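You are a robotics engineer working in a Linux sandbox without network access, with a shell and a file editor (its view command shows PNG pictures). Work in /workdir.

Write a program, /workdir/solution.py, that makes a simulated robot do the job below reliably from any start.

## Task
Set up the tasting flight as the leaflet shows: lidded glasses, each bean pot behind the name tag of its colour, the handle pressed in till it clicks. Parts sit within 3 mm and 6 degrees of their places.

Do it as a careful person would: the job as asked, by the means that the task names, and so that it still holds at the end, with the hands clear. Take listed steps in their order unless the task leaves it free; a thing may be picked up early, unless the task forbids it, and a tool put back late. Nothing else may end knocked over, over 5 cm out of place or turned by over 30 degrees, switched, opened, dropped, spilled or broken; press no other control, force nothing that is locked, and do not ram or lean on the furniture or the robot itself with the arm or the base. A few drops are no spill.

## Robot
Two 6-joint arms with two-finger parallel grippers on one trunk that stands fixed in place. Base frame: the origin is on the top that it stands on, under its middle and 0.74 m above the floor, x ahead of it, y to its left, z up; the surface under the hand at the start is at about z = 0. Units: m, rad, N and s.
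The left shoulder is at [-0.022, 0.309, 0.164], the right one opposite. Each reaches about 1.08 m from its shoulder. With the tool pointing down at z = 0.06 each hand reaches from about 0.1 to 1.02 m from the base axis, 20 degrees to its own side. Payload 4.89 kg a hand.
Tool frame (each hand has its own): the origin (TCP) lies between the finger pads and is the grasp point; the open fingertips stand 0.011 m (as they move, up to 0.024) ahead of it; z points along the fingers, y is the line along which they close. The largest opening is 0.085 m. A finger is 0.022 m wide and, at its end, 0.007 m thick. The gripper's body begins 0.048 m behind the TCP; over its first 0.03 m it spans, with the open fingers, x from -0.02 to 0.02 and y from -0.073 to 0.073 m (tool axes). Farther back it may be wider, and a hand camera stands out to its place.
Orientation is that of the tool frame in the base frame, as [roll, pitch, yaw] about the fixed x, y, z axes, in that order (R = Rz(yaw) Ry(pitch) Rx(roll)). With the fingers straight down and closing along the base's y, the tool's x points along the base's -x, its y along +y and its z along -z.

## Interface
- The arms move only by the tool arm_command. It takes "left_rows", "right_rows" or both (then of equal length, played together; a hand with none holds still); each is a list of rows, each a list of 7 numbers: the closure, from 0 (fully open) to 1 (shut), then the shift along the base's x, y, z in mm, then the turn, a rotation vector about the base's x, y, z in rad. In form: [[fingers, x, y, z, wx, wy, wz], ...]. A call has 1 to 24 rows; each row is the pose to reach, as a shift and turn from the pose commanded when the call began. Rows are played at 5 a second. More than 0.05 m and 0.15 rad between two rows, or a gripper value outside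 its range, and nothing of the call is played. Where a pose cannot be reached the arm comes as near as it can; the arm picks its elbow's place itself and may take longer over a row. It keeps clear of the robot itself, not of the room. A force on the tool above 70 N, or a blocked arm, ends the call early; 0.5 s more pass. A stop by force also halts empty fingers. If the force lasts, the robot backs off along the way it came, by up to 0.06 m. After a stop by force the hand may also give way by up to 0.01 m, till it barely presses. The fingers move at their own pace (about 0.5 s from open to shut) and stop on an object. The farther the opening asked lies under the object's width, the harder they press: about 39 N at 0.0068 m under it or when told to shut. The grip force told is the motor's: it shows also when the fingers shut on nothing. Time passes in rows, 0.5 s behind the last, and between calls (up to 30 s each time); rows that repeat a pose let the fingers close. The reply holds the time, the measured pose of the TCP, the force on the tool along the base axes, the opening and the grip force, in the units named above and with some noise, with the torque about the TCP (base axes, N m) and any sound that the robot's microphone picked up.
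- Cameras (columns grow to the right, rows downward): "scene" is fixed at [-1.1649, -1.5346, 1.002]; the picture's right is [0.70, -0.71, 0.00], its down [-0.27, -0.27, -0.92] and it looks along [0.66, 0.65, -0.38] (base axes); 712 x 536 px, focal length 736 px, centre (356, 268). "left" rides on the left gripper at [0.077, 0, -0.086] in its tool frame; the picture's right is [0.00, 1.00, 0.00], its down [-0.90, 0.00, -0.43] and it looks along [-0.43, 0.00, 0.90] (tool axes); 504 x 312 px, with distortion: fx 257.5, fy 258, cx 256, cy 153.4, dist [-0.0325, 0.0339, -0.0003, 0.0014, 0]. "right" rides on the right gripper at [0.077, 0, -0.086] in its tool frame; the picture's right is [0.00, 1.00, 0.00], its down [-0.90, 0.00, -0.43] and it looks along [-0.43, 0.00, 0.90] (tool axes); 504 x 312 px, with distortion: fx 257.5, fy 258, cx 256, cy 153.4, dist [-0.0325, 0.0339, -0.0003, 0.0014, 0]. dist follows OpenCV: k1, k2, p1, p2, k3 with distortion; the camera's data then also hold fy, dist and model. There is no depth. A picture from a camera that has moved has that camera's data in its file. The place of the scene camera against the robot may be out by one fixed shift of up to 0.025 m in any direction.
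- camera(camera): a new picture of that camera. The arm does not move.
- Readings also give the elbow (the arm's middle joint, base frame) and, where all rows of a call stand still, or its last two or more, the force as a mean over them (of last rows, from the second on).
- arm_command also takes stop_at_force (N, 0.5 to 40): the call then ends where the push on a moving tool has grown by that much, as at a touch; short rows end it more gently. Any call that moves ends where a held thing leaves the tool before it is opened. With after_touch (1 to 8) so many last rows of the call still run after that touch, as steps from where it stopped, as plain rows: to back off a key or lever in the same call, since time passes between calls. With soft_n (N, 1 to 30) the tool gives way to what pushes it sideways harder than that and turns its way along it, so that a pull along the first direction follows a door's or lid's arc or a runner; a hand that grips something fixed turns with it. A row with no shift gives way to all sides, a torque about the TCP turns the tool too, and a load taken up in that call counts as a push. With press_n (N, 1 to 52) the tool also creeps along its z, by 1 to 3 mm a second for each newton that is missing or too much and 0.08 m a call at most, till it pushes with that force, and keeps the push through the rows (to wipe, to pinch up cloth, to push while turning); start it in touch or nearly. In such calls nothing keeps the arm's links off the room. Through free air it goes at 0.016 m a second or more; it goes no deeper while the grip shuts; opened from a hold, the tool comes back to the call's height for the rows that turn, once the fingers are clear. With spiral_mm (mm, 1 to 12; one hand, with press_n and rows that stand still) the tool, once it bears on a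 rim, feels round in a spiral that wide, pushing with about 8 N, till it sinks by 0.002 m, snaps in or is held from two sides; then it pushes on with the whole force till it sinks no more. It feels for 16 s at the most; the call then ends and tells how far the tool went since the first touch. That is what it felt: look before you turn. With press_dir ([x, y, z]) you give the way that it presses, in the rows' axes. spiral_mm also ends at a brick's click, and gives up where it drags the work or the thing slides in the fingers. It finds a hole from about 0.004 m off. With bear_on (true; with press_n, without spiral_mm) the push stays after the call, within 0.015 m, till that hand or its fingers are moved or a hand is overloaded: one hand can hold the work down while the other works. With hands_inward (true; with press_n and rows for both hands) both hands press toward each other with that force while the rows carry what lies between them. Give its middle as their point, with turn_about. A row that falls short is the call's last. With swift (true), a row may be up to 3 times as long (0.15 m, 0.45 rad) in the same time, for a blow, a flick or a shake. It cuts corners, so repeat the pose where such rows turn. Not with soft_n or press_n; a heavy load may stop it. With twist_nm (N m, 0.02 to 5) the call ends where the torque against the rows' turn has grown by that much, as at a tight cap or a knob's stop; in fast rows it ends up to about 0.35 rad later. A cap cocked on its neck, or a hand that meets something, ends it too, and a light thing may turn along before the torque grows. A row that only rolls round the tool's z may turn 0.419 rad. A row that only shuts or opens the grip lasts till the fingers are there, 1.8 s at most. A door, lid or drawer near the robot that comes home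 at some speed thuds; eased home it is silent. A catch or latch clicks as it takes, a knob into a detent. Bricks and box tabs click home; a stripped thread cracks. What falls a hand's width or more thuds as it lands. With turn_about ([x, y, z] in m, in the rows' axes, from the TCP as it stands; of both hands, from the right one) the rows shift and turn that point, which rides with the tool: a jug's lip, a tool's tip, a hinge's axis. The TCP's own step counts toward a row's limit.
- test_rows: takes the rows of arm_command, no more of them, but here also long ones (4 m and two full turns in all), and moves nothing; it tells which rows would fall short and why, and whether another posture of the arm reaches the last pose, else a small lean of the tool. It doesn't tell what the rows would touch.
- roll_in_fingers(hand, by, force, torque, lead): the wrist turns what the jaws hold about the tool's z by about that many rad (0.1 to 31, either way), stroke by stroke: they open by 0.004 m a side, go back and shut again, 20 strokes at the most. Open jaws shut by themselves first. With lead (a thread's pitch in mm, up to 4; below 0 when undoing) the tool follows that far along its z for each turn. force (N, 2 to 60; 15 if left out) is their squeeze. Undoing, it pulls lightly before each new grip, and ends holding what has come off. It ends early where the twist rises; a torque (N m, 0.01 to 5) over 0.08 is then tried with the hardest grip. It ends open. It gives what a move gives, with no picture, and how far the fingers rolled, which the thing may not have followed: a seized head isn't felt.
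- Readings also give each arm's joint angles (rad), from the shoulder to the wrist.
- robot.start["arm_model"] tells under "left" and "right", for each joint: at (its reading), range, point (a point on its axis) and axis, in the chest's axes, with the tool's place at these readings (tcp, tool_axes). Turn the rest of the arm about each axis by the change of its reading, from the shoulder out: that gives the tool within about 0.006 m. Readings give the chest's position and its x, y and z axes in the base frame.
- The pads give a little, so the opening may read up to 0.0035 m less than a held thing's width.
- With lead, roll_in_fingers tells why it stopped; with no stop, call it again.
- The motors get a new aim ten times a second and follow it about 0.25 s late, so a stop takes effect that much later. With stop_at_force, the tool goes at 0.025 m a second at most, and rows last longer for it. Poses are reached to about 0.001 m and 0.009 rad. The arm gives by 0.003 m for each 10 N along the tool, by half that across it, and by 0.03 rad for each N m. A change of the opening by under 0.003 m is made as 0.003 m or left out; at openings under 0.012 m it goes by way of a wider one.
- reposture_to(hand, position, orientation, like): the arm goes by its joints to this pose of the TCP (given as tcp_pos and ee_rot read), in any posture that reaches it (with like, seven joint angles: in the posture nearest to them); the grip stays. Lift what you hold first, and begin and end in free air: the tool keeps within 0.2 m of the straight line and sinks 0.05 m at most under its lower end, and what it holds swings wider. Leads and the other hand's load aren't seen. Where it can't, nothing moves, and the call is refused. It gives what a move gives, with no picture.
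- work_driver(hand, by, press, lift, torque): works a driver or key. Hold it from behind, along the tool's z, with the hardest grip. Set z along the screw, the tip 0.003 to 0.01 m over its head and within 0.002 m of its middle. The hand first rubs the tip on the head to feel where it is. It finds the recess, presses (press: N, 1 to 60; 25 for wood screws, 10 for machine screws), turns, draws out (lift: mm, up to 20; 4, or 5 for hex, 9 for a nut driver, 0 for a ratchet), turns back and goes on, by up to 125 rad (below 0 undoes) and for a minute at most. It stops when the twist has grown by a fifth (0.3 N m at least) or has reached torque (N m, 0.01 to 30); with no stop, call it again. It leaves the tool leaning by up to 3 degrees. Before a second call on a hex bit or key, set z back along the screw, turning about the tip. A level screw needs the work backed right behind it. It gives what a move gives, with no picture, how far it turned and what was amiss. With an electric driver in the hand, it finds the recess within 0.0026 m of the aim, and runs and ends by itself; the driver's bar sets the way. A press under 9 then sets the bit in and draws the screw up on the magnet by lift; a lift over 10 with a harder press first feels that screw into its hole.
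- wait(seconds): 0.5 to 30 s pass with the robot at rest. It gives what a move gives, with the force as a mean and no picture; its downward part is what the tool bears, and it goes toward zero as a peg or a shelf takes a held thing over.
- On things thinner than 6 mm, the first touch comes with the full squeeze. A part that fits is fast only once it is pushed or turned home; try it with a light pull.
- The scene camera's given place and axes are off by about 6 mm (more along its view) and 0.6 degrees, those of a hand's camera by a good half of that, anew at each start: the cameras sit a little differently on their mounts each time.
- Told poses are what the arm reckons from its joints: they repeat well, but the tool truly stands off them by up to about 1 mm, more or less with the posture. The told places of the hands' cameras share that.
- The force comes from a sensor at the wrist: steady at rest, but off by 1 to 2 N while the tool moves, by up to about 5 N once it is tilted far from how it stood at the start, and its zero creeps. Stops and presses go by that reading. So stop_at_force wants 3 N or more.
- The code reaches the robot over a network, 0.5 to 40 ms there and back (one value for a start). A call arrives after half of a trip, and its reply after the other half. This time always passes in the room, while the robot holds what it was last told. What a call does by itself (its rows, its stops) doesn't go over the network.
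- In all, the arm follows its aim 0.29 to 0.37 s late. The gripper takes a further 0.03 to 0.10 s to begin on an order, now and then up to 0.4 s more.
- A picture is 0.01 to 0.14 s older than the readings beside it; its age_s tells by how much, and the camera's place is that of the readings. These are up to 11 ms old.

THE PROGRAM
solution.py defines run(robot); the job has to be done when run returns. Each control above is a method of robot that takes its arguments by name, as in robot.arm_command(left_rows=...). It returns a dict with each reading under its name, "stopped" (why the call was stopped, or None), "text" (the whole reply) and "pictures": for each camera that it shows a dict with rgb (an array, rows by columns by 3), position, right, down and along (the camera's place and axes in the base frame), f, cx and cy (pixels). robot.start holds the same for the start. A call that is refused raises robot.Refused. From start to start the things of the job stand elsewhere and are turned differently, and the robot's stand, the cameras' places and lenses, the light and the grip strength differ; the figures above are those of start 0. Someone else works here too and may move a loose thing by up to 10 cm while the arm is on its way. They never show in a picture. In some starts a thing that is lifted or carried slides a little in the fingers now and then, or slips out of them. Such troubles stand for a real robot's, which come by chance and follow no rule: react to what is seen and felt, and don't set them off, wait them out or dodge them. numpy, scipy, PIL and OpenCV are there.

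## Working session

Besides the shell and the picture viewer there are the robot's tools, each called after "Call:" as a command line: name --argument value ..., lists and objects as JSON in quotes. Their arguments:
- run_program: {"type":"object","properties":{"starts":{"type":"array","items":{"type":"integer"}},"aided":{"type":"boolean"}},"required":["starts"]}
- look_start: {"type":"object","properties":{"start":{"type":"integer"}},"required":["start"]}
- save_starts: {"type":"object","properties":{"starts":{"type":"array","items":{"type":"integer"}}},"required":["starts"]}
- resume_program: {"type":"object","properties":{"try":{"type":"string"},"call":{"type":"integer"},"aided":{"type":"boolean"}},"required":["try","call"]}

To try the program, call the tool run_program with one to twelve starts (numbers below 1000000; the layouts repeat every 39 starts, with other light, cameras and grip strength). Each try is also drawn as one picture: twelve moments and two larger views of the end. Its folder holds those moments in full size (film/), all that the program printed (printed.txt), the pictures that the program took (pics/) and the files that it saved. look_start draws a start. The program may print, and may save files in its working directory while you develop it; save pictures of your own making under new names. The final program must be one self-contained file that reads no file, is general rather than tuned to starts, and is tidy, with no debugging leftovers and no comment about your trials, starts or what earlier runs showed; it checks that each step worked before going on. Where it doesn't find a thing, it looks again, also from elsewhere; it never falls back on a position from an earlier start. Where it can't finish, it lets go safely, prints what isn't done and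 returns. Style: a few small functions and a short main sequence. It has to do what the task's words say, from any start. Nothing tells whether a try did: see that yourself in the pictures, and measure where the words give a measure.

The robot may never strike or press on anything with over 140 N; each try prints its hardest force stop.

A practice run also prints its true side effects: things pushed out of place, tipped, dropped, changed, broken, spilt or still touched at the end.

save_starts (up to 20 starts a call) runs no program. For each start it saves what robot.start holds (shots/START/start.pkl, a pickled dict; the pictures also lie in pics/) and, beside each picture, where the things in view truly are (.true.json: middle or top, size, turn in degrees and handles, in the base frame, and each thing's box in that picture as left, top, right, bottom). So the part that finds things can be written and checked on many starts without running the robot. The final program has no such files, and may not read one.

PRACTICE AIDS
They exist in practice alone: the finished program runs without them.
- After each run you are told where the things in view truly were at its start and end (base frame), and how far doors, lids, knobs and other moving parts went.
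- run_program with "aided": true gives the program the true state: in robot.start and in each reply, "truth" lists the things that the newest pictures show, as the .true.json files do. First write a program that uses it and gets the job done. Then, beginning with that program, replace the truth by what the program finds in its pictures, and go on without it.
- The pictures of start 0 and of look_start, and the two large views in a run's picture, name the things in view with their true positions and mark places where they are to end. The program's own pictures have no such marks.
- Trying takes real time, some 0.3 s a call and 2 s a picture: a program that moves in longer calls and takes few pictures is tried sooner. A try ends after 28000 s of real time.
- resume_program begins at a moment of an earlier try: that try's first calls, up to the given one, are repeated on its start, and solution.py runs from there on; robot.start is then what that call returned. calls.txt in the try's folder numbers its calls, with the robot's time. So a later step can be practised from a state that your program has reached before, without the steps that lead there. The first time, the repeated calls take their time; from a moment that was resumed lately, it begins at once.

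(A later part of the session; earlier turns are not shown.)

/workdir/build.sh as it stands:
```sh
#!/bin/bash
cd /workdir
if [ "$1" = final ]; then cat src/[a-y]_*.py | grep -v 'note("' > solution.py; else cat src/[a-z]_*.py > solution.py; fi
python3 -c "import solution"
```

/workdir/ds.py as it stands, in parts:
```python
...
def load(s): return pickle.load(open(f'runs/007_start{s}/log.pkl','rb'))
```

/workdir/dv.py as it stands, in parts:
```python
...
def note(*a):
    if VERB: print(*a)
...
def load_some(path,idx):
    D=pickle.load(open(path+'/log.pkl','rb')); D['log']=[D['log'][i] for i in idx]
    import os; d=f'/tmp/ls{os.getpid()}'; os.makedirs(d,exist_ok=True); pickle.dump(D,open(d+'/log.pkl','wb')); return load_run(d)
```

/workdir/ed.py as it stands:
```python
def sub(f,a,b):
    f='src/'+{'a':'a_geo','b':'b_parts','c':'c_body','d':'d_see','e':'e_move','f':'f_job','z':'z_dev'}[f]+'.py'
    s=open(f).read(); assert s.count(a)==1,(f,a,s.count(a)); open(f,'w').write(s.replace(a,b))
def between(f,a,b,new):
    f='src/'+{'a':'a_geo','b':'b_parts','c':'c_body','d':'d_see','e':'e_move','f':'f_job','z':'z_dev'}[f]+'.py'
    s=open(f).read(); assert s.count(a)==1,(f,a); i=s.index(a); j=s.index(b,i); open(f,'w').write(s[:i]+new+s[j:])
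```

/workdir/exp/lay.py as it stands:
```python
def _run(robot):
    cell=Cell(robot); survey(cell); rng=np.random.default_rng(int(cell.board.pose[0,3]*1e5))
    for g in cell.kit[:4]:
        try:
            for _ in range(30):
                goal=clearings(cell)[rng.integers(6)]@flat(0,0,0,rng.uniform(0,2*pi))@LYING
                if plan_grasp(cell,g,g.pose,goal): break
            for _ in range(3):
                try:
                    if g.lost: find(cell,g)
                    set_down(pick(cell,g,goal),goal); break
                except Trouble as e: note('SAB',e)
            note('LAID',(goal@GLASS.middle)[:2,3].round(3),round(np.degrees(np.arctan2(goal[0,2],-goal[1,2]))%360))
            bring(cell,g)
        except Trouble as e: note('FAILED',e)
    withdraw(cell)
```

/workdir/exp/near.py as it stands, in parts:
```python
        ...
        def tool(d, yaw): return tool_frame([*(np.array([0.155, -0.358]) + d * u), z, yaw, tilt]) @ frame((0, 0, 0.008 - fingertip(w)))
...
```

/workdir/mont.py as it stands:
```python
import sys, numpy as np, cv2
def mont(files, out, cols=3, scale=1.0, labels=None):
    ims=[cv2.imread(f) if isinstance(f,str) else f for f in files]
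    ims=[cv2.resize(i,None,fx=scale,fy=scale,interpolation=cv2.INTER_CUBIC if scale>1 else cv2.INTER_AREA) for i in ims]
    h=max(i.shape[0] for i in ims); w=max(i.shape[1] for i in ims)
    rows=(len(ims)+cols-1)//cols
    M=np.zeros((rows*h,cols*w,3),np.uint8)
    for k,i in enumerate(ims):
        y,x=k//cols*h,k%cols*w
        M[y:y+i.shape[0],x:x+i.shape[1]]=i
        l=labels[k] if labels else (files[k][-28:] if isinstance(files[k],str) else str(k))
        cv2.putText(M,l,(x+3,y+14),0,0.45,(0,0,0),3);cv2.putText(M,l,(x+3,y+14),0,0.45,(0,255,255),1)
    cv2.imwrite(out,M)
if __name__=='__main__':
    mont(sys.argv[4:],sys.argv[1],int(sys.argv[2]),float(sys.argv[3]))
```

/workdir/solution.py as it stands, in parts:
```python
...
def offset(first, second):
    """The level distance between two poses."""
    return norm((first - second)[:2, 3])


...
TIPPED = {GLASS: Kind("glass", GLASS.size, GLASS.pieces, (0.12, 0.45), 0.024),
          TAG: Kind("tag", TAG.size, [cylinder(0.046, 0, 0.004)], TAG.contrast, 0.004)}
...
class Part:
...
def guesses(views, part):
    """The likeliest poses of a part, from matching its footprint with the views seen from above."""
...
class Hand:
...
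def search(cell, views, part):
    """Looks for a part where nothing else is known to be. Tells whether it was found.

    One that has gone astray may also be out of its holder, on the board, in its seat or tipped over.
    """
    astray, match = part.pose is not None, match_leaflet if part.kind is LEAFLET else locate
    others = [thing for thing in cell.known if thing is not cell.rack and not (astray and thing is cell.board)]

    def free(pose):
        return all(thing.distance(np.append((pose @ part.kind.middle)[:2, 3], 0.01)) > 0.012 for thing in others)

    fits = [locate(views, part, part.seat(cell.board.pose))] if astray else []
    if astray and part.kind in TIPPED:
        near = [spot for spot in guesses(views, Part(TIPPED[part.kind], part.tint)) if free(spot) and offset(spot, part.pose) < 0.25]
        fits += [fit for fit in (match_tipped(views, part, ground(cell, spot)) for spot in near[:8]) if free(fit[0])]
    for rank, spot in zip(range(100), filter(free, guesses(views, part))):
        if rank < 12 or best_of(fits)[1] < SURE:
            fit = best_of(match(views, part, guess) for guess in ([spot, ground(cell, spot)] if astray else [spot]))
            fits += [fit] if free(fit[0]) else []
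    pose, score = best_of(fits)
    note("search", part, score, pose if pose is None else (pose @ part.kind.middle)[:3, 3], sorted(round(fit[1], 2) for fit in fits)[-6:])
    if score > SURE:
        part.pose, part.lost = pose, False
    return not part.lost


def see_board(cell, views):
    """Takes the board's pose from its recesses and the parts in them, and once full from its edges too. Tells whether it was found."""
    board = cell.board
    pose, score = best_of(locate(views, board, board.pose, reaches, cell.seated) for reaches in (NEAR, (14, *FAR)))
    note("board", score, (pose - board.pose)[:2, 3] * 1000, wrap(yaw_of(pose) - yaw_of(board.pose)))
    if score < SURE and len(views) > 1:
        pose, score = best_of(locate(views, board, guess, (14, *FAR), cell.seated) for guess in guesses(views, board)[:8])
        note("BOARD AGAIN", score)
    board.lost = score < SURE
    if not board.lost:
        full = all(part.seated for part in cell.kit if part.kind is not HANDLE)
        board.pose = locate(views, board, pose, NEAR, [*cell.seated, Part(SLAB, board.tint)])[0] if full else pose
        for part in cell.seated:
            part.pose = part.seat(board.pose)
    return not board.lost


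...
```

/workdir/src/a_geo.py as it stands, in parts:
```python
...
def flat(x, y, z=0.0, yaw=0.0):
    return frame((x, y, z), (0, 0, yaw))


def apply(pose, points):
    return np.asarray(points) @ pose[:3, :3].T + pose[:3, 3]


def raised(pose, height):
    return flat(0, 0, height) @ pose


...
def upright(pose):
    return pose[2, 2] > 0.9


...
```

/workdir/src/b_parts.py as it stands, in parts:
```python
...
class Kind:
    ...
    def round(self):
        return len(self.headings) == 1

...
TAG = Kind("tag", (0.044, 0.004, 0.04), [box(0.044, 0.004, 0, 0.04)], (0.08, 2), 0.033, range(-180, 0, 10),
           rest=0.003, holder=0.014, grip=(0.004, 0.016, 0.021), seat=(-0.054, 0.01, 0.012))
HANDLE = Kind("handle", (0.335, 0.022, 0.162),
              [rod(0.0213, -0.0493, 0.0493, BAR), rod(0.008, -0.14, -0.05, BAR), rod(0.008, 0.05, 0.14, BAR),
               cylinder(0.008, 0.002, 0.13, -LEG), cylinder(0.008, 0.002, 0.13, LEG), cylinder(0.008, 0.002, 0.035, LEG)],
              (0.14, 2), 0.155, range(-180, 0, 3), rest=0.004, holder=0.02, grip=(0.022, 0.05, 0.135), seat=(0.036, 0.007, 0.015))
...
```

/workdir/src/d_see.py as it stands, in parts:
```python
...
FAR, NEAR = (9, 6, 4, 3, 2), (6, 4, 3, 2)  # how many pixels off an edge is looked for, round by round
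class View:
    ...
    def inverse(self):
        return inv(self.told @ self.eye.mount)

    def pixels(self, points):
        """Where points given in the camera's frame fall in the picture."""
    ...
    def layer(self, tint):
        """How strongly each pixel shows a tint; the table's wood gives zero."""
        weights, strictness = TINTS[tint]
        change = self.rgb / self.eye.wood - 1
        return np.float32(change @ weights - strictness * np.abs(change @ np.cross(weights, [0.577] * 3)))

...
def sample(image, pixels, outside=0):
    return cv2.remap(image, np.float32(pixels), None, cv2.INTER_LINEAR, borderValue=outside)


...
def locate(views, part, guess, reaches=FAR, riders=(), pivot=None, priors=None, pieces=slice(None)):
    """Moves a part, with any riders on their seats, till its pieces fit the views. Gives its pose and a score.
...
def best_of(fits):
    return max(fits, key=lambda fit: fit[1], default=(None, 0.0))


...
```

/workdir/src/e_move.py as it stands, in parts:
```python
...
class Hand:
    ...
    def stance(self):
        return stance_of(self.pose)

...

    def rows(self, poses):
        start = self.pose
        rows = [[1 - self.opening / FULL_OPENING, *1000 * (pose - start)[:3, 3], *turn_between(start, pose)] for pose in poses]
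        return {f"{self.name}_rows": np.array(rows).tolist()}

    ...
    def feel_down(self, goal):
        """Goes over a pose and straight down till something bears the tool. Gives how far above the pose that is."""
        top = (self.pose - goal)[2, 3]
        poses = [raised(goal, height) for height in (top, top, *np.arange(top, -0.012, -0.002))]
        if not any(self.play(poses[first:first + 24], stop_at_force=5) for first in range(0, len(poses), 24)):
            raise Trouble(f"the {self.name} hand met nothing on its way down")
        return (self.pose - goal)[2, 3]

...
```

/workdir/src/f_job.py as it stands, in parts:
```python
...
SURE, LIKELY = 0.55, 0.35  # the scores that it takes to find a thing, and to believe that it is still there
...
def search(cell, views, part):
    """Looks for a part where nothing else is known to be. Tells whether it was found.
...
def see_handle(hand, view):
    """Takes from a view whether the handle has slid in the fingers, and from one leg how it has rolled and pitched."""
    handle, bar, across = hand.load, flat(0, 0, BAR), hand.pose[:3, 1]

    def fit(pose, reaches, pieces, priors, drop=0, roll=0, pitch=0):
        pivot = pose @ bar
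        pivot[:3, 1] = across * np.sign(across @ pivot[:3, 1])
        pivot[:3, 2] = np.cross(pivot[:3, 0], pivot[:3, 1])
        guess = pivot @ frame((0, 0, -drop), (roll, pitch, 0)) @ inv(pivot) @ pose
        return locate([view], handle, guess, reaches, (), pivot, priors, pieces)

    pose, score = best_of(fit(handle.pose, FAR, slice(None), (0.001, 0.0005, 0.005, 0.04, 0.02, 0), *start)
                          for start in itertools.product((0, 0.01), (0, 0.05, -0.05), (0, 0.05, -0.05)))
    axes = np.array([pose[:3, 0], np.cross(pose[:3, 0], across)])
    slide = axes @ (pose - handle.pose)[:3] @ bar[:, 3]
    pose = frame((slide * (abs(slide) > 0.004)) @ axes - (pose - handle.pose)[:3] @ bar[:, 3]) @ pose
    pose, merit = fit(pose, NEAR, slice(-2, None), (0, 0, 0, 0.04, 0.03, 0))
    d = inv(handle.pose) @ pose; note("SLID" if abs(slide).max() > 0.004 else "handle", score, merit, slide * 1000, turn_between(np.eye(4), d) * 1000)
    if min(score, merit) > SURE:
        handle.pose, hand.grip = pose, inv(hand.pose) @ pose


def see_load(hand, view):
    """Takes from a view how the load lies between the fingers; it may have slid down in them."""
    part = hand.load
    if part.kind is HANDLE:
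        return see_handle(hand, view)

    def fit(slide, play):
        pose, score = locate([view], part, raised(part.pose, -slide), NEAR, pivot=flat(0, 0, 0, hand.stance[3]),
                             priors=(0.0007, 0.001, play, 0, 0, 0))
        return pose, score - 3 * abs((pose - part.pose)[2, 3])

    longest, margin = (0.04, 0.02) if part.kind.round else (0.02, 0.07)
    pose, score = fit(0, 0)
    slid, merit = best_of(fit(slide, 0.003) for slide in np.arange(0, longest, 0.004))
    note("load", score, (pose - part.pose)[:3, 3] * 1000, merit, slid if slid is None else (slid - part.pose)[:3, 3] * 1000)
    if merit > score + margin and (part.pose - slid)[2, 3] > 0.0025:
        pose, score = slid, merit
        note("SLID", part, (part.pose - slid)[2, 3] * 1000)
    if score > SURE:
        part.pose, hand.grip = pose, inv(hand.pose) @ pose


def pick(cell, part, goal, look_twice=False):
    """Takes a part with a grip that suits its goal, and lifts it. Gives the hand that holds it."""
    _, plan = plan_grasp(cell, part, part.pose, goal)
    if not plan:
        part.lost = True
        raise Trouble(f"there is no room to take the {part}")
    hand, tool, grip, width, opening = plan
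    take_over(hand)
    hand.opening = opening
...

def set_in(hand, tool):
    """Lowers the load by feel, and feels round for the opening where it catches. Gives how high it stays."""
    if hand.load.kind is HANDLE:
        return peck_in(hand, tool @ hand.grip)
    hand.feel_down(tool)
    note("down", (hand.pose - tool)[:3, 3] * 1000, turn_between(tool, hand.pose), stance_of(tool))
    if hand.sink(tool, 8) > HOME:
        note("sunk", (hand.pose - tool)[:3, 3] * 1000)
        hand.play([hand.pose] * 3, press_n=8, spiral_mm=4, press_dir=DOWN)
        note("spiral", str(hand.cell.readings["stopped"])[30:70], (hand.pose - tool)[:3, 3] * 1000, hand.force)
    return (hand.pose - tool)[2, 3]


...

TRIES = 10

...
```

View /workdir/v/a81.png

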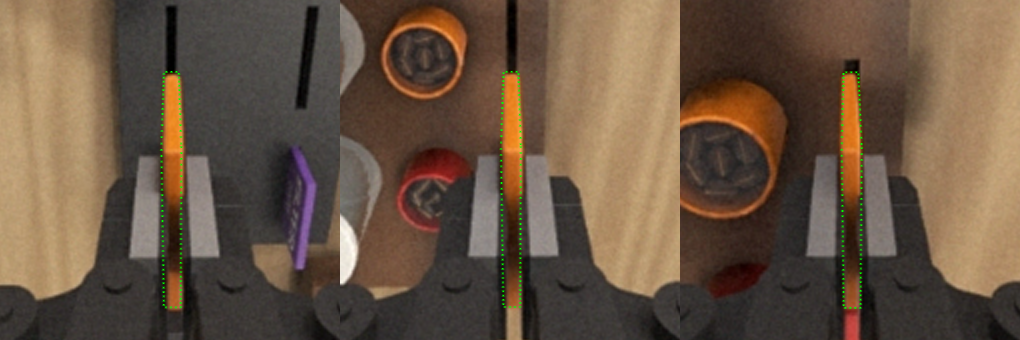

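```bash
cd /workdir && cp -r src old/src_c11 && python3 - <<'E'
from ed import *
between('f','def see_load','def pick','''def see_tag(hand, view):
    """Takes from a view how far a tag has slid in the fingers; seen edge on, only its two ends tell that."""
    tag, slides = hand.load, np.arange(-0.02, 0.02, 0.0005)
    near = 0.022 * np.sign(tag.pose[:3, 0] @ hand.pose[:3, 0])
    marks = [[(x, 0, z - slide) for slide in slides] for x, z in ((near, 0.003), (near, -0.003), (-near, 0.0388), (-near, 0.0412))]
    tints = sample(view.layer(tag.tint), view.pixels(apply(view.inverse() @ tag.pose, marks)))
    slide = slides[np.argmax((1, -1, 1, -1) @ tints)]
    note("SLID" if abs(slide) > 0.0025 else "ends", tag, slide * 1000)
    if abs(slide) > 0.0025:
        hand.hold(raised(tag.pose, -slide))


def see_load(hand, view):
    """Takes from a view how the load lies between the fingers; it may have slid down in them."""
    part = hand.load
    if part.kind is HANDLE:
        return see_handle(hand, view)

    def fit(slide, play):
        pose, score = locate([view], part, raised(part.pose, -slide), NEAR, pivot=flat(0, 0, 0, hand.stance[3]),
                             priors=(0.0007, 0.001, play, 0, 0, 0))
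        return pose, score - 3 * abs((pose - part.pose)[2, 3])

    pose, score = fit(0, 0)
    slid, merit = best_of(fit(slide, 0.003) for slide in np.arange(0, 0.04, 0.004) if part.kind.round)
    note("load", score, (pose - part.pose)[:3, 3] * 1000, merit, slid if slid is None else (slid - part.pose)[:3, 3] * 1000)
    if merit > score + 0.02 and (part.pose - slid)[2, 3] > 0.0025:
        pose, score = slid, merit
        note("SLID", part, (part.pose - slid)[2, 3] * 1000)
    if score > SURE:
        hand.hold(pose)
    if part.kind is TAG:
        see_tag(hand, view)


''')
sub('f','handle.pose, hand.grip = pose, inv(hand.pose) @ pose','hand.hold(pose)')
sub('e','''    def rows(self, poses):''','''    def hold(self, pose):
        """Notes where the load is seen to be."""
        self.load.pose, self.grip = pose, inv(self.pose) @ pose

    def rows(self, poses):''')
sub('f','''    set_in(hand, tool)
    part.lost = True
''','''    if goal is hand.source and part.kind.holder and upright(goal):
        set_in(hand, tool)
    else:
        hand.feel_down(tool)
    part.lost = True
''')
sub('f','TRIES = 10','TRIES = 12')
E
./build.sh; cat > t82.py <<'E'
from dv import *
import re,sys,dv
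class H:
    hold=Hand.hold
out=[]
for run in sorted(glob.glob('runs/028*')+glob.glob('runs/03[0-3]*'))[int(sys.argv[1])::2]:
    D=pickle.load(open(run+'/log.pkl','rb')); idx=[i for i,l in enumerate(D['log']) if l['load'] in (14,15,16,17)]
    T=open(run+'/notes.txt').read().split('\n'); pn=lambda l:int(re.search(r'p(\d+)',l).group(1))
    downs=[(pn(l),float(l.split('[')[2].split(']')[0].split()[-1])) for l in T if '] down [' in l]
    sl=[(pn(l),float(l.split()[-1])) for l in T if 'SLID' in l and 'tag' in l]
    for i,v in zip(idx,load_some(run,idx)):
        if i-1 not in idx: h=H(); h.grip=g0=v.l['grip']; seq=[]; i0=i
        h.load,h.pose=v.load,v.tool; h.stance=[0,0,0,np.arctan2(v.tool[0,1],-v.tool[1,1])]; v.load.pose=v.tool@h.grip
        see_load(h,v); seq.append(round(float((v.tool@g0-v.load.pose)[2,3]*1000),1))
        if i+1 not in idx:
            true=next((x for p,x in downs if p==i+1),np.nan)+sum(x for p,x in sl if i0<p<=i+1); out.append(1)
            if abs(true)>1.5 or np.abs(seq).max()>1: print(run[5:],i,v.load,'felt',round(true,1),'seen',seq)
print(len(out),'carries')
E
export OMP_NUM_THREADS=1; (python3 t82.py 0 & python3 t82.py 1; wait); for f in runs/0{29,30,31,32,33}*/notes.txt; do grep -A7 "STAND.*True" $f | grep -v "search\|shut\|confirm" | cut -c1-62 | awk -v f=${f:5:14} '/STAND/{printf "\n%s: ",f} !/STAND/{printf "%s %s; ",$3,($3=="down"? $4" "$5" "$6" "$7:"")}'; done
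```

```text
028_start42 100 orange tag felt 0.0 seen [0.0, -3.0, -0.5]
030_start50 111 green tag felt 10.4 seen [0.0, -0.0, -0.0]
030_start56 105 purple tag felt 4.1 seen [0.0, 2.5, 2.5]
030_start56 111 green tag felt 7.5 seen [0.0, 8.0, 8.0]
030_start58 113 orange tag felt 4.1 seen [0.0, 4.0, 4.0]
030_start58 126 green tag felt nan seen [16.0, 16.0, 16.0, 16.0]
031_start48 90 red tag felt 15.9 seen [0.0, 3.5, 3.5]
031_start48 108 green tag felt 4.1 seen [0.0, 3.0, 3.0]
031_start61 94 orange tag felt 10.9 seen [0.0]
031_start61 100 orange tag felt 11.0 seen [0.0]
031_start61 106 orange tag felt 10.9 seen [0.0]
031_start61 118 orange tag felt 10.9 seen [0.0]
031_start68 99 orange tag felt 8.0 seen [0.0, 8.0, 8.0]
031_start71 90 red tag felt 10.5 seen [0.0, -0.0, 0.0]
032_start100 95 red tag felt 4.9 seen [0.0, 5.5, 5.5]
032_start100 101 orange tag felt 0.1 seen [0.0, 0.0, -10.5]
032_start75 90 red tag felt 11.3 seen [0.0, -0.0, 0.0]
032_start81 89 red tag felt -0.2 seen [0.0, -0.0, -7.0]
033_start3913 116 green tag felt 2.5 seen [0.0, 0.0, 0.0]
033_start3923 111 green tag felt 10.2 seen [0.0, -0.0, -0.0]
113 carries
028_start43 90 red tag felt 12.2 seen [0.0, 0.0, 0.0]
030_start51 96 orange tag felt 10.6 seen [0.0, 0.0, 0.0]
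030_start51 102 purple tag felt 10.5 seen [0.0, 0.0, 0.0]
030_start54 93 red tag felt 10.2 seen [0.0, -0.0, -0.0]
030_start59 94 red tag felt 10.6 seen [0.0, -0.0, 0.0]
030_start59 112 green tag felt 11.1 seen [0.0, -0.0, -0.0]
031_start60 90 red tag felt 9.9 seen [0.0, -0.0, -0.0]
031_start63 113 orange tag felt 2.4 seen [-16.0, 1.5, 1.5]
031_start63 119 purple tag felt 10.7 seen [0.0, -0.0, -0.0]
032_start78 95 red tag felt 4.6 seen [0.0, 5.0, 5.0]
032_start78 101 orange tag felt 2.2 seen [0.0, -0.0, -0.0]
032_start78 107 purple tag felt 2.6 seen [0.0, 0.0, 0.0]
033_start3912 94 red tag felt 1.7 seen [0.0, 0.0, 0.0]
033_start3912 112 green tag felt 4.1 seen [0.0, 4.0, 4.0]
033_start3925 105 red tag felt 3.3 seen [0.0, 0.0, 3.0]
033_start3927 98 orange tag felt 11.1 seen [0.0, -0.0, -0.0, -0.0, -0.0]
033_start3934 102 purple tag felt 3.4 seen [0.0, 3.5, 3.5]
112 carries

029_start42/no: down [ 0.2 -0.1992 -3.6887]; fallen ; fallen ; fallen ; fallen ; 
030_start48/no: down [ 1.0572 -0.2091 2.4585]; sunk ; spiral ; tipped ; tipped ; tipped ;  ; 
030_start48/no: down [-0.1 -0.4999 0.8423] [-0.0038; fallen ; fallen ; 
030_start48/no: TROUBLE ; fallen ; fallen ; 
030_start48/no: down [-0.3 -0.1978 0.3328] [-0.0052; fallen ; fallen ; 
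030_start48/no: down [-0.1 -0.8999 1.2133] [-0.0018; sunk ; spiral ; fallen ; 
030_start58/no: down [0.3959 0.4041 0.8099] [; fallen ; load ;  ; 
030_start58/no: down [-0.3 -0.697 2.3746] [0.0012; sunk ; spiral ; 
031_start63/no: down [0.3 0.2009 2.6381] [-0.0032; sunk ; spiral ; fallen ; fallen ; 
032_start78/no: TROUBLE ; down [-0.4 0. 0.1] [-0.0012; fallen ; fallen ; 
032_start78/no: TROUBLE ; fallen ; fallen ; 
032_start78/no: down [-0.2 -0.1006 0.6204] [-0.0032; load ; 
032_start86/no: down [ 0.4 -0.001 0.9718]; fallen ; load ; 
033_start3925/: down [ 0.0651 -0.6532 0.5744]; tipped ; 
033_start3933/: TROUBLE ; fallen ; fallen ; 
033_start3933/:  ; 
033_start3933/: down [-0.1159 0.2159 1.29 ]; sunk ; spiral ; fallen ; fallen ;  ; 
033_start3933/: down [ 0.5371 -0.0371 0.4093]; fallen ; 
```

```bash
cd /workdir && python3 - <<'E'
from ed import *
sub('f','''    if goal is hand.source and part.kind.holder and upright(goal):
        set_in(hand, tool)
    else:
        hand.feel_down(tool)
''','''    set_in(hand, tool)
''')
sub('f','np.arange(-0.02, 0.02, 0.0005)','np.arange(-0.002, 0.02, 0.0005)')
sub('f','''    if abs(slide) > 0.0025:
        hand.hold''','''    if slide > 0.0025:
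        hand.hold''')
sub('f','how far a tag has slid in the fingers','how far a tag has slid down in the fingers')
E
./build.sh; export OMP_NUM_THREADS=1; (python3 t82.py 0 & python3 t82.py 1; wait) | grep -v "seen \[\(-\?0.0\(, \)\?\)*\]"; cp -r src old/src_c12
```

```text
031_start63 113 orange tag felt 2.4 seen [0.0, 0.0, 2.5]
032_start78 95 red tag felt 4.6 seen [0.0, 5.0, 5.0]
033_start3912 112 green tag felt 4.1 seen [0.0, 4.0, 4.0]
033_start3925 105 red tag felt 3.3 seen [0.0, 0.0, 3.0]
033_start3934 102 purple tag felt 3.4 seen [0.0, 3.5, 3.5]
112 carries
030_start56 105 purple tag felt 4.1 seen [0.0, 2.5, 2.5]
030_start56 111 green tag felt 7.5 seen [0.0, 8.0, 8.0]
030_start58 113 orange tag felt 4.1 seen [0.0, 4.0, 4.0]
030_start58 126 green tag felt nan seen [16.0, 16.0, 16.0, 16.0]
031_start48 90 red tag felt 15.9 seen [0.0, 3.5, 3.5]
031_start48 108 green tag felt 4.1 seen [0.0, 3.0, 3.0]
031_start68 99 orange tag felt 8.0 seen [0.0, 8.0, 8.0]
032_start100 95 red tag felt 4.9 seen [0.0, 5.5, 5.5]
113 carries
```

```bash
cd /workdir && ./build.sh final && cp solution.py old/final_1.py && wc -l solution.py && grep -n "note(\|open(\|pickle\|print(\|truth" solution.py; awk 'length>132' solution.py | cut -c1-80; grep -n "#" solution.py | grep -v "# ----" | cut -d'#' -f2 | tr '\n' ';'; sed -n '/^def peck_in/,/^def let_go/p' solution.py
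```

```text
1253 solution.py
1250:        print("The tasting flight is set up.")
1252:        print(f"Stopped: {trouble}. Not in place:", ", ".join(str(part) for part in cell.kit if not part.seated))
        near = [spot for spot in guesses(views, Part(TIPPED[part.kind], part.tin
    """Takes the board's pose from its recesses and the parts in them, and once 
 the leaflet's order, left to right from the board's front; how far the handle's legs are from its middle, and its bar above its feet; How a surface differs from the table's wood: RGB weights, and how strictly the hue has to agree.; length, width and height; convex point sets whose outlines show in a picture; least and most tint that it shows; the height at which it is looked for from above; the yaws that it is looked for in, in degrees; one for a round thing; pieces that lack the tint; the height of its foot where it waits; the height of the holder that it waits in; its width between the fingers, their opening before, and the height of their tips; y on the board, height of the foot when seated, and how deep it goes in; the board's outer edges; How a glass and a tag show from above once they have tipped over, and the layers of such a glass's tint.; x of its seat on the board; where it was last known to be; A stance is [x, y, z, yaw, tilt] of the TCP: fingers down, tilted about the line along which they close.; how many pixels off an edge is looked for, round by round; a load that comes to bear higher than this above its seat has caught on something; the camera's true place against its told one; the table's colour; as asked; the held part, its pose in the tool frame and before; stances that it could not get to or see from; the left arm's, as to_polar gives it; the scores that it takes to find a thing, and to believe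 that it is still there; the hand leans to one side of it, so that the camera sees a foot past the bar; by two edges, with the fingertips down on the level of its lower face; a held part never lies quite as planned;def peck_in(hand, seat):
    """Sets the handle's feet down at spot after spot about its seat, giving way where the holes' rims push them along."""
    unloaded = hand.force
    for nudge, twist in itertools.product((0, 0.0015, -0.0015), (0, 0.006, -0.006)):
        tool = seat @ flat(nudge, -LEG * twist, 0, twist) @ inv(hand.grip)
        hand.feel_down(tool)
        for _ in range(4):
            height = hand.sink(tool, 8)
            if height < 0.005:
                return height
            lean = (hand.force - unloaded) @ seat[:3, 0]
            if abs(lean) < 2:
                break
            tool = frame(0.0002 * lean * seat[:3, 0]) @ tool
        hand.rise(0.03)
        see_handle(hand, hand.look())
    return np.inf


def let_go(hand):
```

```bash
cd /workdir && python3 - <<'E'
from ed import *
sub('f','''        near = [spot for spot in guesses(views, Part(TIPPED[part.kind], part.tint)) if free(spot) and offset(spot, part.pose) < 0.25]
''','''        spots = filter(free, guesses(views, Part(TIPPED[part.kind], part.tint)))
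        near = [spot for spot in spots if offset(spot, part.pose) < 0.25]
''')
sub('f','''"""Takes the board's pose from its recesses and the parts in them, and once full from its edges too. Tells whether it was found."""''','''"""Fits the board by its recesses and the parts in them, once full by its edges too. Tells whether it was found."""''')
E
./build.sh final && cp solution.py old/final_1.py && rm -rf old/src_c12 && cp -r src old/src_c12 && md5sum solution.py
```

```text
f61d70f76945471c28f4d7b0fb9bc9f0  solution.py
```

Call:
run_program --starts '[10007,23456,48211,77123,120345,256001,314159,402777,555555,678901]'

```text
start 10007: the program ran to its end; ended at 724 s after 562 calls; force stops 0; side effects: none; picture: runs/034_start10007/film.png
truly, at the start (base frame, m): flight board middle [0.329, 0.063, 0.011], turned -85.0 degrees; tasting glass middle [0.088, 0.215, 0.03], turned -56.0 degrees; aroma lid middle [0.356, 0.328, 0.014], turned -83.0 degrees; red bean pot middle [0.224, -0.108, 0.016], turned -93.0 degrees; red name tag middle [0.419, -0.232, 0.023], turned -84.0 degrees; tasting glass middle [0.208, 0.381, 0.03], turned -115.0 degrees; aroma lid middle [0.354, 0.4, 0.014], turned -84.0 degrees; orange bean pot middle [0.283, -0.168, 0.016], turned 109.0 degrees; orange name tag middle [0.475, -0.226, 0.023], turned -84.0 degrees; tasting glass middle [0.294, 0.291, 0.03], turned -86.0 degrees; aroma lid middle [0.472, 0.368, 0.014], turned -92.0 degrees; purple bean pot middle [0.336, -0.219, 0.016], turned 36.0 degrees; purple name tag middle [0.412, -0.169, 0.023], turned -84.0 degrees; tasting glass middle [0.193, 0.286, 0.03], turned -113.0 degrees; aroma lid middle [0.302, 0.514, 0.014], turned -122.0 degrees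; green bean pot middle [0.236, -0.251, 0.016], turned 56.0 degrees
truly, at the end (base frame, m): flight board middle [0.329, 0.063, 0.011], turned -85.0 degrees; tasting glass middle [0.355, 0.17, 0.042], turned -95.0 degrees; aroma lid middle [0.368, 0.031, 0.079], turned 162.0 degrees; red bean pot middle [0.302, 0.166, 0.029], turned -79.0 degrees; red name tag middle [0.266, 0.163, 0.03], turned -85.0 degrees; tasting glass middle [0.361, 0.1, 0.042], turned -177.0 degrees; aroma lid middle [0.373, -0.039, 0.079], turned -146.0 degrees; orange bean pot middle [0.308, 0.096, 0.029], turned -167.0 degrees; orange name tag middle [0.272, 0.094, 0.03], turned -85.0 degrees; tasting glass middle [0.368, 0.031, 0.042], turned -89.0 degrees; aroma lid middle [0.362, 0.101, 0.079], turned -139.0 degrees; purple bean pot middle [0.314, 0.027, 0.029], turned 68.0 degrees; purple name tag middle [0.278, 0.023, 0.03], turned -85.0 degrees; tasting glass middle [0.374, -0.039, 0.042], turned -153.0 degrees; aroma lid middle [0.356, 0.171, 0.079], turned 64.0 degrees; green bean pot middle [0.321, -0.044, 0.029], turned 129.0 degrees
The tasting flight is set up.

start 23456: the program ran to its end; ended at 816 s after 603 calls; force stops 0; side effects: none; picture: runs/034_start23456/film.png
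truly, at the start (base frame, m): flight board middle [0.272, -0.043, 0.011], turned 107.0 degrees; tasting glass middle [0.214, 0.199, 0.03], turned -79.0 degrees; aroma lid middle [0.418, 0.209, 0.014], turned -76.0 degrees; red bean pot middle [0.33, -0.302, 0.016], turned -87.0 degrees; red name tag middle [0.423, -0.393, 0.023], turned -87.0 degrees; tasting glass middle [0.163, 0.291, 0.03], turned -99.0 degrees; aroma lid middle [0.391, 0.302, 0.014], turned -75.0 degrees; orange bean pot middle [0.274, -0.319, 0.016], turned -53.0 degrees; orange name tag middle [0.479, -0.39, 0.023], turned -87.0 degrees; tasting glass middle [0.334, 0.2, 0.03], turned -111.0 degrees; aroma lid middle [0.506, 0.208, 0.014], turned -91.0 degrees; purple bean pot middle [0.343, -0.382, 0.016], turned 40.0 degrees; purple name tag middle [0.42, -0.329, 0.023], turned -87.0 degrees; tasting glass middle [0.241, 0.278, 0.03], turned -103.0 degrees; aroma lid middle [0.514, 0.313, 0.014], turned -88.0 degrees; green bean pot middle [0.169, -0.347, 0.016], turned 92.0 degrees
truly, at the end (base frame, m): flight board middle [0.271, -0.045, 0.011], turned 108.0 degrees; tasting glass middle [0.205, 0.044, 0.042], turned -61.0 degrees; aroma lid middle [0.247, -0.089, 0.079], turned -119.0 degrees; red bean pot middle [0.319, -0.14, 0.029], turned -82.0 degrees; red name tag middle [0.354, -0.129, 0.03], turned 108.0 degrees; tasting glass middle [0.247, -0.089, 0.042], turned -104.0 degrees; aroma lid middle [0.205, 0.044, 0.079], turned -141.0 degrees; orange bean pot middle [0.298, -0.074, 0.029], turned -37.0 degrees; orange name tag middle [0.333, -0.063, 0.03], turned 107.0 degrees; tasting glass middle [0.226, -0.022, 0.042], turned -79.0 degrees; aroma lid middle [0.268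, -0.156, 0.079], turned -141.0 degrees; purple bean pot middle [0.276, -0.006, 0.029], turned 74.0 degrees; purple name tag middle [0.312, 0.004, 0.03], turned 107.0 degrees; tasting glass middle [0.268, -0.156, 0.042], turned -107.0 degrees; aroma lid middle [0.225, -0.022, 0.079], turned -154.0 degrees; green bean pot middle [0.256, 0.06, 0.029], turned 88.0 degrees
The tasting flight is set up.

start 48211: the program ran to its end; ended at 725 s after 560 calls; force stops 0; side effects: none; picture: runs/034_start48211/film.png
truly, at the start (base frame, m): flight board middle [0.314, -0.032, 0.011], turned -91.0 degrees; tasting glass middle [0.17, 0.21, 0.03], turned -71.0 degrees; aroma lid middle [0.374, 0.229, 0.014], turned 16.0 degrees; red bean pot middle [0.354, -0.294, 0.016], turned -85.0 degrees; red name tag middle [0.449, -0.356, 0.023], turned -81.0 degrees; tasting glass middle [0.093, 0.153, 0.03], turned -94.0 degrees; aroma lid middle [0.27, 0.313, 0.014], turned -89.0 degrees; orange name tag middle [0.504, -0.347, 0.023], turned -81.0 degrees; tasting glass middle [0.26, 0.21, 0.03], turned -104.0 degrees; aroma lid middle [0.469, 0.215, 0.014], turned -90.0 degrees; purple bean pot middle [0.282, -0.285, 0.016], turned 25.0 degrees; purple name tag middle [0.438, -0.293, 0.023], turned -81.0 degrees; tasting glass middle [0.157, 0.301, 0.03], turned -120.0 degrees; aroma lid middle [0.366, 0.341, 0.014], turned -50.0 degrees; green bean pot middle [0.35, -0.348, 0.016], turned -177.0 degrees; green name tag middle [0.494, -0.284, 0.023], turned -81.0 degrees
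truly, at the end (base frame, m): flight board middle [0.315, -0.033, 0.011], turned -91.0 degrees; tasting glass middle [0.35, -0.069, 0.042], turned -35.0 degrees; aroma lid middle [0.349, -0.139, 0.079], turned -38.0 degrees; red bean pot middle [0.3, 0.072, 0.029], turned -147.0 degrees; red name tag middle [0.263, 0.073, 0.03], turned -92.0 degrees; tasting glass middle [0.353, 0.071, 0.042], turned -5.0 degrees; aroma lid middle [0.351, 0.001, 0.079], turned 180.0 degrees; orange bean pot middle [0.298, 0.002, 0.029], turned 113.0 degrees; orange name tag middle [0.261, 0.003, 0.03], turned -91.0 degrees; tasting glass middle [0.348, -0.139, 0.042], turned -95.0 degrees; aroma lid middle [0.353, 0.071, 0.079], turned -128.0 degrees; purple bean pot middle [0.297, -0.068, 0.029], turned 116.0 degrees; purple name tag middle [0.26, -0.067, 0.03], turned -91.0 degrees; tasting glass middle [0.351, 0.001, 0.042], turned -158.0 degrees; aroma lid middle [0.351, -0.068, 0.079], turned -142.0 degrees; green bean pot middle [0.295, -0.138, 0.029], turned -153.0 degrees
The tasting flight is set up.

start 77123: the program ran to its end; ended at 771 s after 590 calls; force stops 0; side effects: none; picture: runs/034_start77123/film.png
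truly, at the start (base frame, m): flight board middle [0.27, 0.059, 0.011], turned -102.0 degrees; aroma lid middle [0.459, 0.275, 0.014], turned -104.0 degrees; red bean pot middle [0.247, -0.208, 0.016], turned -89.0 degrees; red name tag middle [0.301, -0.284, 0.023], turned -104.0 degrees; tasting glass middle [0.31, 0.421, 0.03], turned -139.0 degrees; aroma lid middle [0.473, 0.35, 0.014], turned -82.0 degrees; orange bean pot middle [0.072, -0.063, 0.016], turned -15.0 degrees; orange name tag middle [0.355, -0.298, 0.023], turned -104.0 degrees; tasting glass middle [0.382, 0.281, 0.03], turned -122.0 degrees; aroma lid middle [0.546, 0.25, 0.014], turned -83.0 degrees; purple bean pot middle [0.228, -0.269, 0.016], turned 15.0 degrees; purple name tag middle [0.316, -0.222, 0.023], turned -104.0 degrees; tasting glass middle [0.395, 0.362, 0.03], turned -91.0 degrees; aroma lid middle [0.575, 0.389, 0.014], turned -107.0 degrees; green bean pot middle [0.028, -0.172, 0.016], turned 76.0 degrees; green name tag middle [0.37, -0.235, 0.023], turned -104.0 degrees
truly, at the end (base frame, m): flight board middle [0.27, 0.059, 0.011], turned -102.0 degrees; tasting glass middle [0.283, -0.051, 0.042], turned -122.0 degrees; aroma lid middle [0.313, 0.086, 0.079], turned 140.0 degrees; red bean pot middle [0.275, 0.166, 0.029], turned -24.0 degrees; red name tag middle [0.239, 0.173, 0.03], turned -102.0 degrees; tasting glass middle [0.313, 0.086, 0.042], turned 129.0 degrees; aroma lid middle [0.327, 0.154, 0.079], turned -125.0 degrees; orange bean pot middle [0.26, 0.097, 0.029], turned -147.0 degrees; orange name tag middle [0.224, 0.104, 0.03], turned -103.0 degrees; tasting glass middle [0.328, 0.154, 0.042], turned -179.0 degrees; aroma lid middle [0.298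, 0.018, 0.079], turned -177.0 degrees; purple bean pot middle [0.246, 0.029, 0.029], turned 46.0 degrees; purple name tag middle [0.209, 0.037, 0.03], turned -102.0 degrees; tasting glass middle [0.297, 0.017, 0.042], turned 173.0 degrees; aroma lid middle [0.283, -0.051, 0.079], turned -172.0 degrees; green bean pot middle [0.231, -0.04, 0.029], turned -55.0 degrees
The tasting flight is set up.

start 120345: the program ran to its end; ended at 783 s after 607 calls; force stops 0; side effects: none; picture: runs/034_start120345/film.png
truly, at the start (base frame, m): flight board middle [0.247, 0.219, 0.011], turned -5.0 degrees; tasting glass middle [0.291, 0.366, 0.03], turned -88.0 degrees; aroma lid middle [0.445, 0.331, 0.014], turned -98.0 degrees; red bean pot middle [0.289, -0.108, 0.016], turned -68.0 degrees; red name tag middle [0.352, -0.252, 0.023], turned -97.0 degrees; tasting glass middle [0.236, 0.474, 0.03], turned -128.0 degrees; aroma lid middle [0.451, 0.443, 0.014], turned -106.0 degrees; orange bean pot middle [0.098, -0.028, 0.016], turned -22.0 degrees; orange name tag middle [0.408, -0.259, 0.023], turned -97.0 degrees; tasting glass middle [0.371, 0.349, 0.03], turned -80.0 degrees; aroma lid middle [0.532, 0.328, 0.014], turned 63.0 degrees; purple bean pot middle [0.253, -0.282, 0.016], turned 166.0 degrees; purple name tag middle [0.36, -0.189, 0.023], turned -97.0 degrees; tasting glass middle [0.377, 0.455, 0.03], turned -103.0 degrees; aroma lid middle [0.561, 0.409, 0.014], turned -70.0 degrees; green bean pot middle [0.236, -0.172, 0.016], turned 62.0 degrees
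truly, at the end (base frame, m): flight board middle [0.246, 0.217, 0.011], turned -4.0 degrees; aroma lid middle [0.353, 0.245, 0.079], turned -110.0 degrees; red bean pot middle [0.14, 0.208, 0.029], turned -16.0 degrees; red name tag middle [0.137, 0.171, 0.03], turned -5.0 degrees; aroma lid middle [0.283, 0.25, 0.079], turned -35.0 degrees; orange bean pot middle [0.21, 0.202, 0.029], turned -86.0 degrees; orange name tag middle [0.206, 0.166, 0.03], turned -4.0 degrees; tasting glass middle [0.354, 0.245, 0.042], turned -99.0 degrees; aroma lid middle [0.144, 0.261, 0.079], turned 119.0 degrees; purple bean pot middle [0.28, 0.197, 0.029], turned 28.0 degrees; purple name tag middle [0.277, 0.16, 0.03], turned -4.0 degrees; tasting glass middle [0.284, 0.25, 0.042], turned -144.0 degrees; aroma lid middle [0.214, 0.255, 0.079], turned -30.0 degrees; green bean pot middle [0.349, 0.192, 0.029], turned 122.0 degrees; green name tag middle [0.347, 0.155, 0.03], turned -4.0 degrees; carry handle middle [0.249, 0.253, 0.087], turned 176.0 degrees
The tasting flight is set up.

start 256001: the program ran to its end; ended at 803 s after 609 calls; force stops 0; side effects: none; picture: runs/034_start256001/film.png
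truly, at the start (base frame, m): flight board middle [0.289, 0.153, 0.011], turned -92.0 degrees; tasting glass middle [0.134, 0.276, 0.03], turned -79.0 degrees; aroma lid middle [0.409, 0.394, 0.014], turned 23.0 degrees; red bean pot middle [0.335, -0.071, 0.016], turned -84.0 degrees; red name tag middle [0.445, -0.182, 0.023], turned -84.0 degrees; tasting glass middle [0.239, 0.448, 0.03], turned -91.0 degrees; aroma lid middle [0.401, 0.513, 0.014], turned 13.0 degrees; orange bean pot middle [0.165, -0.1, 0.016], turned 1.0 degrees; orange name tag middle [0.501, -0.176, 0.023], turned -84.0 degrees; tasting glass middle [0.331, 0.411, 0.03], turned -92.0 degrees; aroma lid middle [0.494, 0.419, 0.014], turned -90.0 degrees; purple bean pot middle [0.345, -0.142, 0.016], turned 105.0 degrees; purple name tag middle [0.438, -0.119, 0.023], turned -84.0 degrees; tasting glass middle [0.331, 0.489, 0.03], turned -77.0 degrees; aroma lid middle [0.48, 0.516, 0.014], turned -97.0 degrees; green bean pot middle [0.267, -0.237, 0.016], turned 62.0 degrees
truly, at the end (base frame, m): flight board middle [0.29, 0.153, 0.011], turned -92.0 degrees; tasting glass middle [0.325, 0.116, 0.042], turned -89.0 degrees; aroma lid middle [0.327, 0.187, 0.079], turned -114.0 degrees; red bean pot middle [0.276, 0.259, 0.029], turned -27.0 degrees; red name tag middle [0.24, 0.26, 0.03], turned -92.0 degrees; tasting glass middle [0.33, 0.256, 0.042], turned -93.0 degrees; aroma lid middle [0.322, 0.048, 0.079], turned -80.0 degrees; orange bean pot middle [0.274, 0.189, 0.029], turned 77.0 degrees; orange name tag middle [0.237, 0.19, 0.03], turned -92.0 degrees; tasting glass middle [0.327, 0.187, 0.042], turned -117.0 degrees; aroma lid middle [0.329, 0.257, 0.079], turned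 -114.0 degrees; purple bean pot middle [0.271, 0.119, 0.029], turned 145.0 degrees; purple name tag middle [0.235, 0.121, 0.03], turned -92.0 degrees; tasting glass middle [0.321, 0.047, 0.042], turned 161.0 degrees; aroma lid middle [0.325, 0.117, 0.079], turned 163.0 degrees; green bean pot middle [0.268, 0.048, 0.029], turned 129.0 degrees
The tasting flight is set up.

start 314159: the program ran to its end; ended at 796 s after 589 calls; force stops 0; side effects: none; picture: runs/034_start314159/film.png
truly, at the start (base frame, m): flight board middle [0.269, 0.008, 0.011], turned -123.0 degrees; tasting glass middle [0.216, 0.246, 0.03], turned -97.0 degrees; aroma lid middle [0.418, 0.248, 0.014], turned -74.0 degrees; red bean pot middle [0.318, -0.273, 0.016], turned -57.0 degrees; red name tag middle [0.414, -0.324, 0.023], turned -88.0 degrees; tasting glass middle [0.137, 0.242, 0.03], turned -108.0 degrees; aroma lid middle [0.363, 0.389, 0.014], turned -122.0 degrees; orange bean pot middle [0.202, -0.232, 0.016], turned -14.0 degrees; orange name tag middle [0.47, -0.322, 0.023], turned -88.0 degrees; tasting glass middle [0.295, 0.274, 0.03], turned -85.0 degrees; aroma lid middle [0.526, 0.268, 0.014], turned -54.0 degrees; purple bean pot middle [0.348, -0.369, 0.016], turned 27.0 degrees; purple name tag middle [0.411, -0.261, 0.023], turned -88.0 degrees; tasting glass middle [0.253, 0.377, 0.03], turned -121.0 degrees; aroma lid middle [0.524, 0.359, 0.014], turned -111.0 degrees; green bean pot middle [0.2, -0.323, 0.016], turned 140.0 degrees
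truly, at the end (base frame, m): flight board middle [0.268, 0.006, 0.011], turned -123.0 degrees; tasting glass middle [0.318, 0.016, 0.042], turned -86.0 degrees; aroma lid middle [0.356, 0.074, 0.079], turned -86.0 degrees; red bean pot middle [0.312, 0.104, 0.029], turned -45.0 degrees; tasting glass middle [0.279, -0.043, 0.042], turned -142.0 degrees; aroma lid middle [0.28, -0.042, 0.079], turned 109.0 degrees; orange bean pot middle [0.273, 0.045, 0.029], turned 23.0 degrees; tasting glass middle [0.241, -0.101, 0.042], turned -104.0 degrees; aroma lid middle [0.317, 0.015, 0.079], turned -170.0 degrees; purple bean pot middle [0.234, -0.014, 0.029], turned 174.0 degrees; tasting glass middle [0.356, 0.074, 0.042], turned 164.0 degrees; aroma lid middle [0.241, -0.101, 0.079], turned 156.0 degrees; green bean pot middle [0.196, -0.072, 0.029], turned -133.0 degrees
The tasting flight is set up.

start 402777: the program ran to its end; ended at 795 s after 575 calls; force stops 0; side effects: none; picture: runs/034_start402777/film.png
truly, at the start (base frame, m): flight board middle [0.258, -0.021, 0.011], turned -105.0 degrees; tasting glass middle [0.169, 0.257, 0.03], turned -56.0 degrees; aroma lid middle [0.413, 0.234, 0.014], turned -88.0 degrees; red bean pot middle [0.305, -0.268, 0.016], turned -81.0 degrees; red name tag middle [0.393, -0.336, 0.023], turned -90.0 degrees; tasting glass middle [0.22, 0.359, 0.03], turned -83.0 degrees; aroma lid middle [0.425, 0.322, 0.014], turned -87.0 degrees; orange bean pot middle [0.205, -0.274, 0.016], turned -59.0 degrees; orange name tag middle [0.449, -0.336, 0.023], turned -90.0 degrees; tasting glass middle [0.341, 0.247, 0.03], turned -99.0 degrees; aroma lid middle [0.543, 0.26, 0.014], turned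 -91.0 degrees; purple bean pot middle [0.302, -0.375, 0.016], turned 27.0 degrees; purple name tag middle [0.393, -0.272, 0.023], turned -90.0 degrees; tasting glass middle [0.339, 0.373, 0.03], turned -110.0 degrees; aroma lid middle [0.537, 0.368, 0.014], turned -79.0 degrees; green name tag middle [0.449, -0.272, 0.023], turned -90.0 degrees
truly, at the end (base frame, m): flight board middle [0.257, -0.023, 0.011], turned -105.0 degrees; tasting glass middle [0.302, 0.002, 0.042], turned -74.0 degrees; aroma lid middle [0.301, 0.002, 0.079], turned -163.0 degrees; red bean pot middle [0.268, 0.083, 0.029], turned -57.0 degrees; red name tag middle [0.233, 0.092, 0.03], turned -105.0 degrees; tasting glass middle [0.319, 0.069, 0.042], turned -147.0 degrees; aroma lid middle [0.282, -0.066, 0.079], turned 168.0 degrees; orange bean pot middle [0.25, 0.015, 0.029], turned -4.0 degrees; orange name tag middle [0.215, 0.025, 0.03], turned -105.0 degrees; tasting glass middle [0.283, -0.067, 0.042], turned -61.0 degrees; aroma lid middle [0.319, 0.069, 0.079], turned -121.0 degrees; purple bean pot middle [0.232, -0.053, 0.029], turned -139.0 degrees; purple name tag middle [0.197, -0.043, 0.03], turned -105.0 degrees; tasting glass middle [0.265, -0.134, 0.042], turned 142.0 degrees; aroma lid middle [0.266, -0.134, 0.079], turned 177.0 degrees; green bean pot middle [0.214, -0.121, 0.029], turned -139.0 degrees
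The tasting flight is set up.

start 555555: the program ran to its end; ended at 834 s after 616 calls; force stops 0; side effects: none; picture: runs/034_start555555/film.png
truly, at the start (base frame, m): flight board middle [0.265, -0.008, 0.011], turned -85.0 degrees; tasting glass middle [0.051, 0.136, 0.03], turned -73.0 degrees; aroma lid middle [0.323, 0.249, 0.014], turned -71.0 degrees; red bean pot middle [0.314, -0.233, 0.016], turned 20.0 degrees; red name tag middle [0.397, -0.296, 0.023], turned -79.0 degrees; tasting glass middle [0.118, 0.209, 0.03], turned -98.0 degrees; aroma lid middle [0.211, 0.334, 0.014], turned -63.0 degrees; orange bean pot middle [0.159, -0.183, 0.016], turned -51.0 degrees; orange name tag middle [0.452, -0.286, 0.023], turned -79.0 degrees; tasting glass middle [0.123, 0.287, 0.03], turned -64.0 degrees; aroma lid middle [0.384, 0.299, 0.014], turned -79.0 degrees; purple bean pot middle [0.342, -0.353, 0.016], turned 13.0 degrees; purple name tag middle [0.385, -0.233, 0.023], turned -79.0 degrees; tasting glass middle [0.239, 0.232, 0.03], turned -67.0 degrees; aroma lid middle [0.352, 0.407, 0.014], turned -84.0 degrees; green name tag middle [0.44, -0.223, 0.023], turned -79.0 degrees
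truly, at the end (base frame, m): flight board middle [0.264, -0.011, 0.011], turned -85.0 degrees; tasting glass middle [0.298, 0.026, 0.042], turned -75.0 degrees; aroma lid middle [0.303, -0.044, 0.079], turned -52.0 degrees; red bean pot middle [0.239, 0.092, 0.029], turned 151.0 degrees; red name tag middle [0.202, 0.089, 0.03], turned -86.0 degrees; tasting glass middle [0.292, 0.097, 0.042], turned -123.0 degrees; aroma lid middle [0.298, 0.026, 0.079], turned -88.0 degrees; orange bean pot middle [0.244, 0.022, 0.029], turned 38.0 degrees; orange name tag middle [0.208, 0.019, 0.03], turned -85.0 degrees; tasting glass middle [0.309, -0.113, 0.042], turned -89.0 degrees; aroma lid middle [0.292, 0.096, 0.079], turned -149.0 degrees; purple bean pot middle [0.25, -0.048, 0.029], turned 15.0 degrees; purple name tag middle [0.213, -0.05, 0.03], turned -86.0 degrees; tasting glass middle [0.303, -0.044, 0.042], turned -100.0 degrees; aroma lid middle [0.31, -0.113, 0.079], turned 176.0 degrees; green bean pot middle [0.256, -0.117, 0.029], turned 151.0 degrees
The tasting flight is set up.

start 678901: the program ran to its end; ended at 759 s after 584 calls; force stops 0; side effects: none; picture: runs/034_start678901/film.png
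truly, at the start (base frame, m): flight board middle [0.294, -0.033, 0.011], turned -77.0 degrees; tasting glass middle [0.212, 0.191, 0.03], turned -83.0 degrees; aroma lid middle [0.384, 0.235, 0.014], turned 110.0 degrees; red bean pot middle [0.392, -0.255, 0.016], turned -76.0 degrees; red name tag middle [0.481, -0.354, 0.023], turned -80.0 degrees; tasting glass middle [0.16, 0.305, 0.03], turned -59.0 degrees; aroma lid middle [0.382, 0.321, 0.014], turned -77.0 degrees; orange bean pot middle [0.273, -0.298, 0.016], turned -51.0 degrees; orange name tag middle [0.536, -0.344, 0.023], turned -80.0 degrees; tasting glass middle [0.291, 0.212, 0.03], turned -113.0 degrees; aroma lid middle [0.506, 0.18, 0.014], turned -66.0 degrees; purple bean pot middle [0.288, -0.396, 0.016], turned -4.0 degrees; purple name tag middle [0.47, -0.291, 0.023], turned -80.0 degrees; tasting glass middle [0.3, 0.298, 0.03], turned -77.0 degrees; aroma lid middle [0.485, 0.307, 0.014], turned -95.0 degrees; green bean pot middle [0.353, -0.328, 0.016], turned -87.0 degrees
truly, at the end (base frame, m): flight board middle [0.295, -0.033, 0.011], turned -77.0 degrees; red bean pot middle [0.255, 0.066, 0.029], turned -88.0 degrees; red name tag middle [0.218, 0.058, 0.03], turned -77.0 degrees; aroma lid middle [0.338, -0.059, 0.079], turned -154.0 degrees; orange bean pot middle [0.27, -0.003, 0.029], turned 91.0 degrees; tasting glass middle [0.353, -0.128, 0.042], turned -86.0 degrees; purple name tag middle [0.249, -0.079, 0.03], turned -77.0 degrees; aroma lid middle [0.353, -0.127, 0.079], turned -168.0 degrees; carry handle middle [0.33, -0.025, 0.087], turned -77.0 degrees
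The tasting flight is set up.
```

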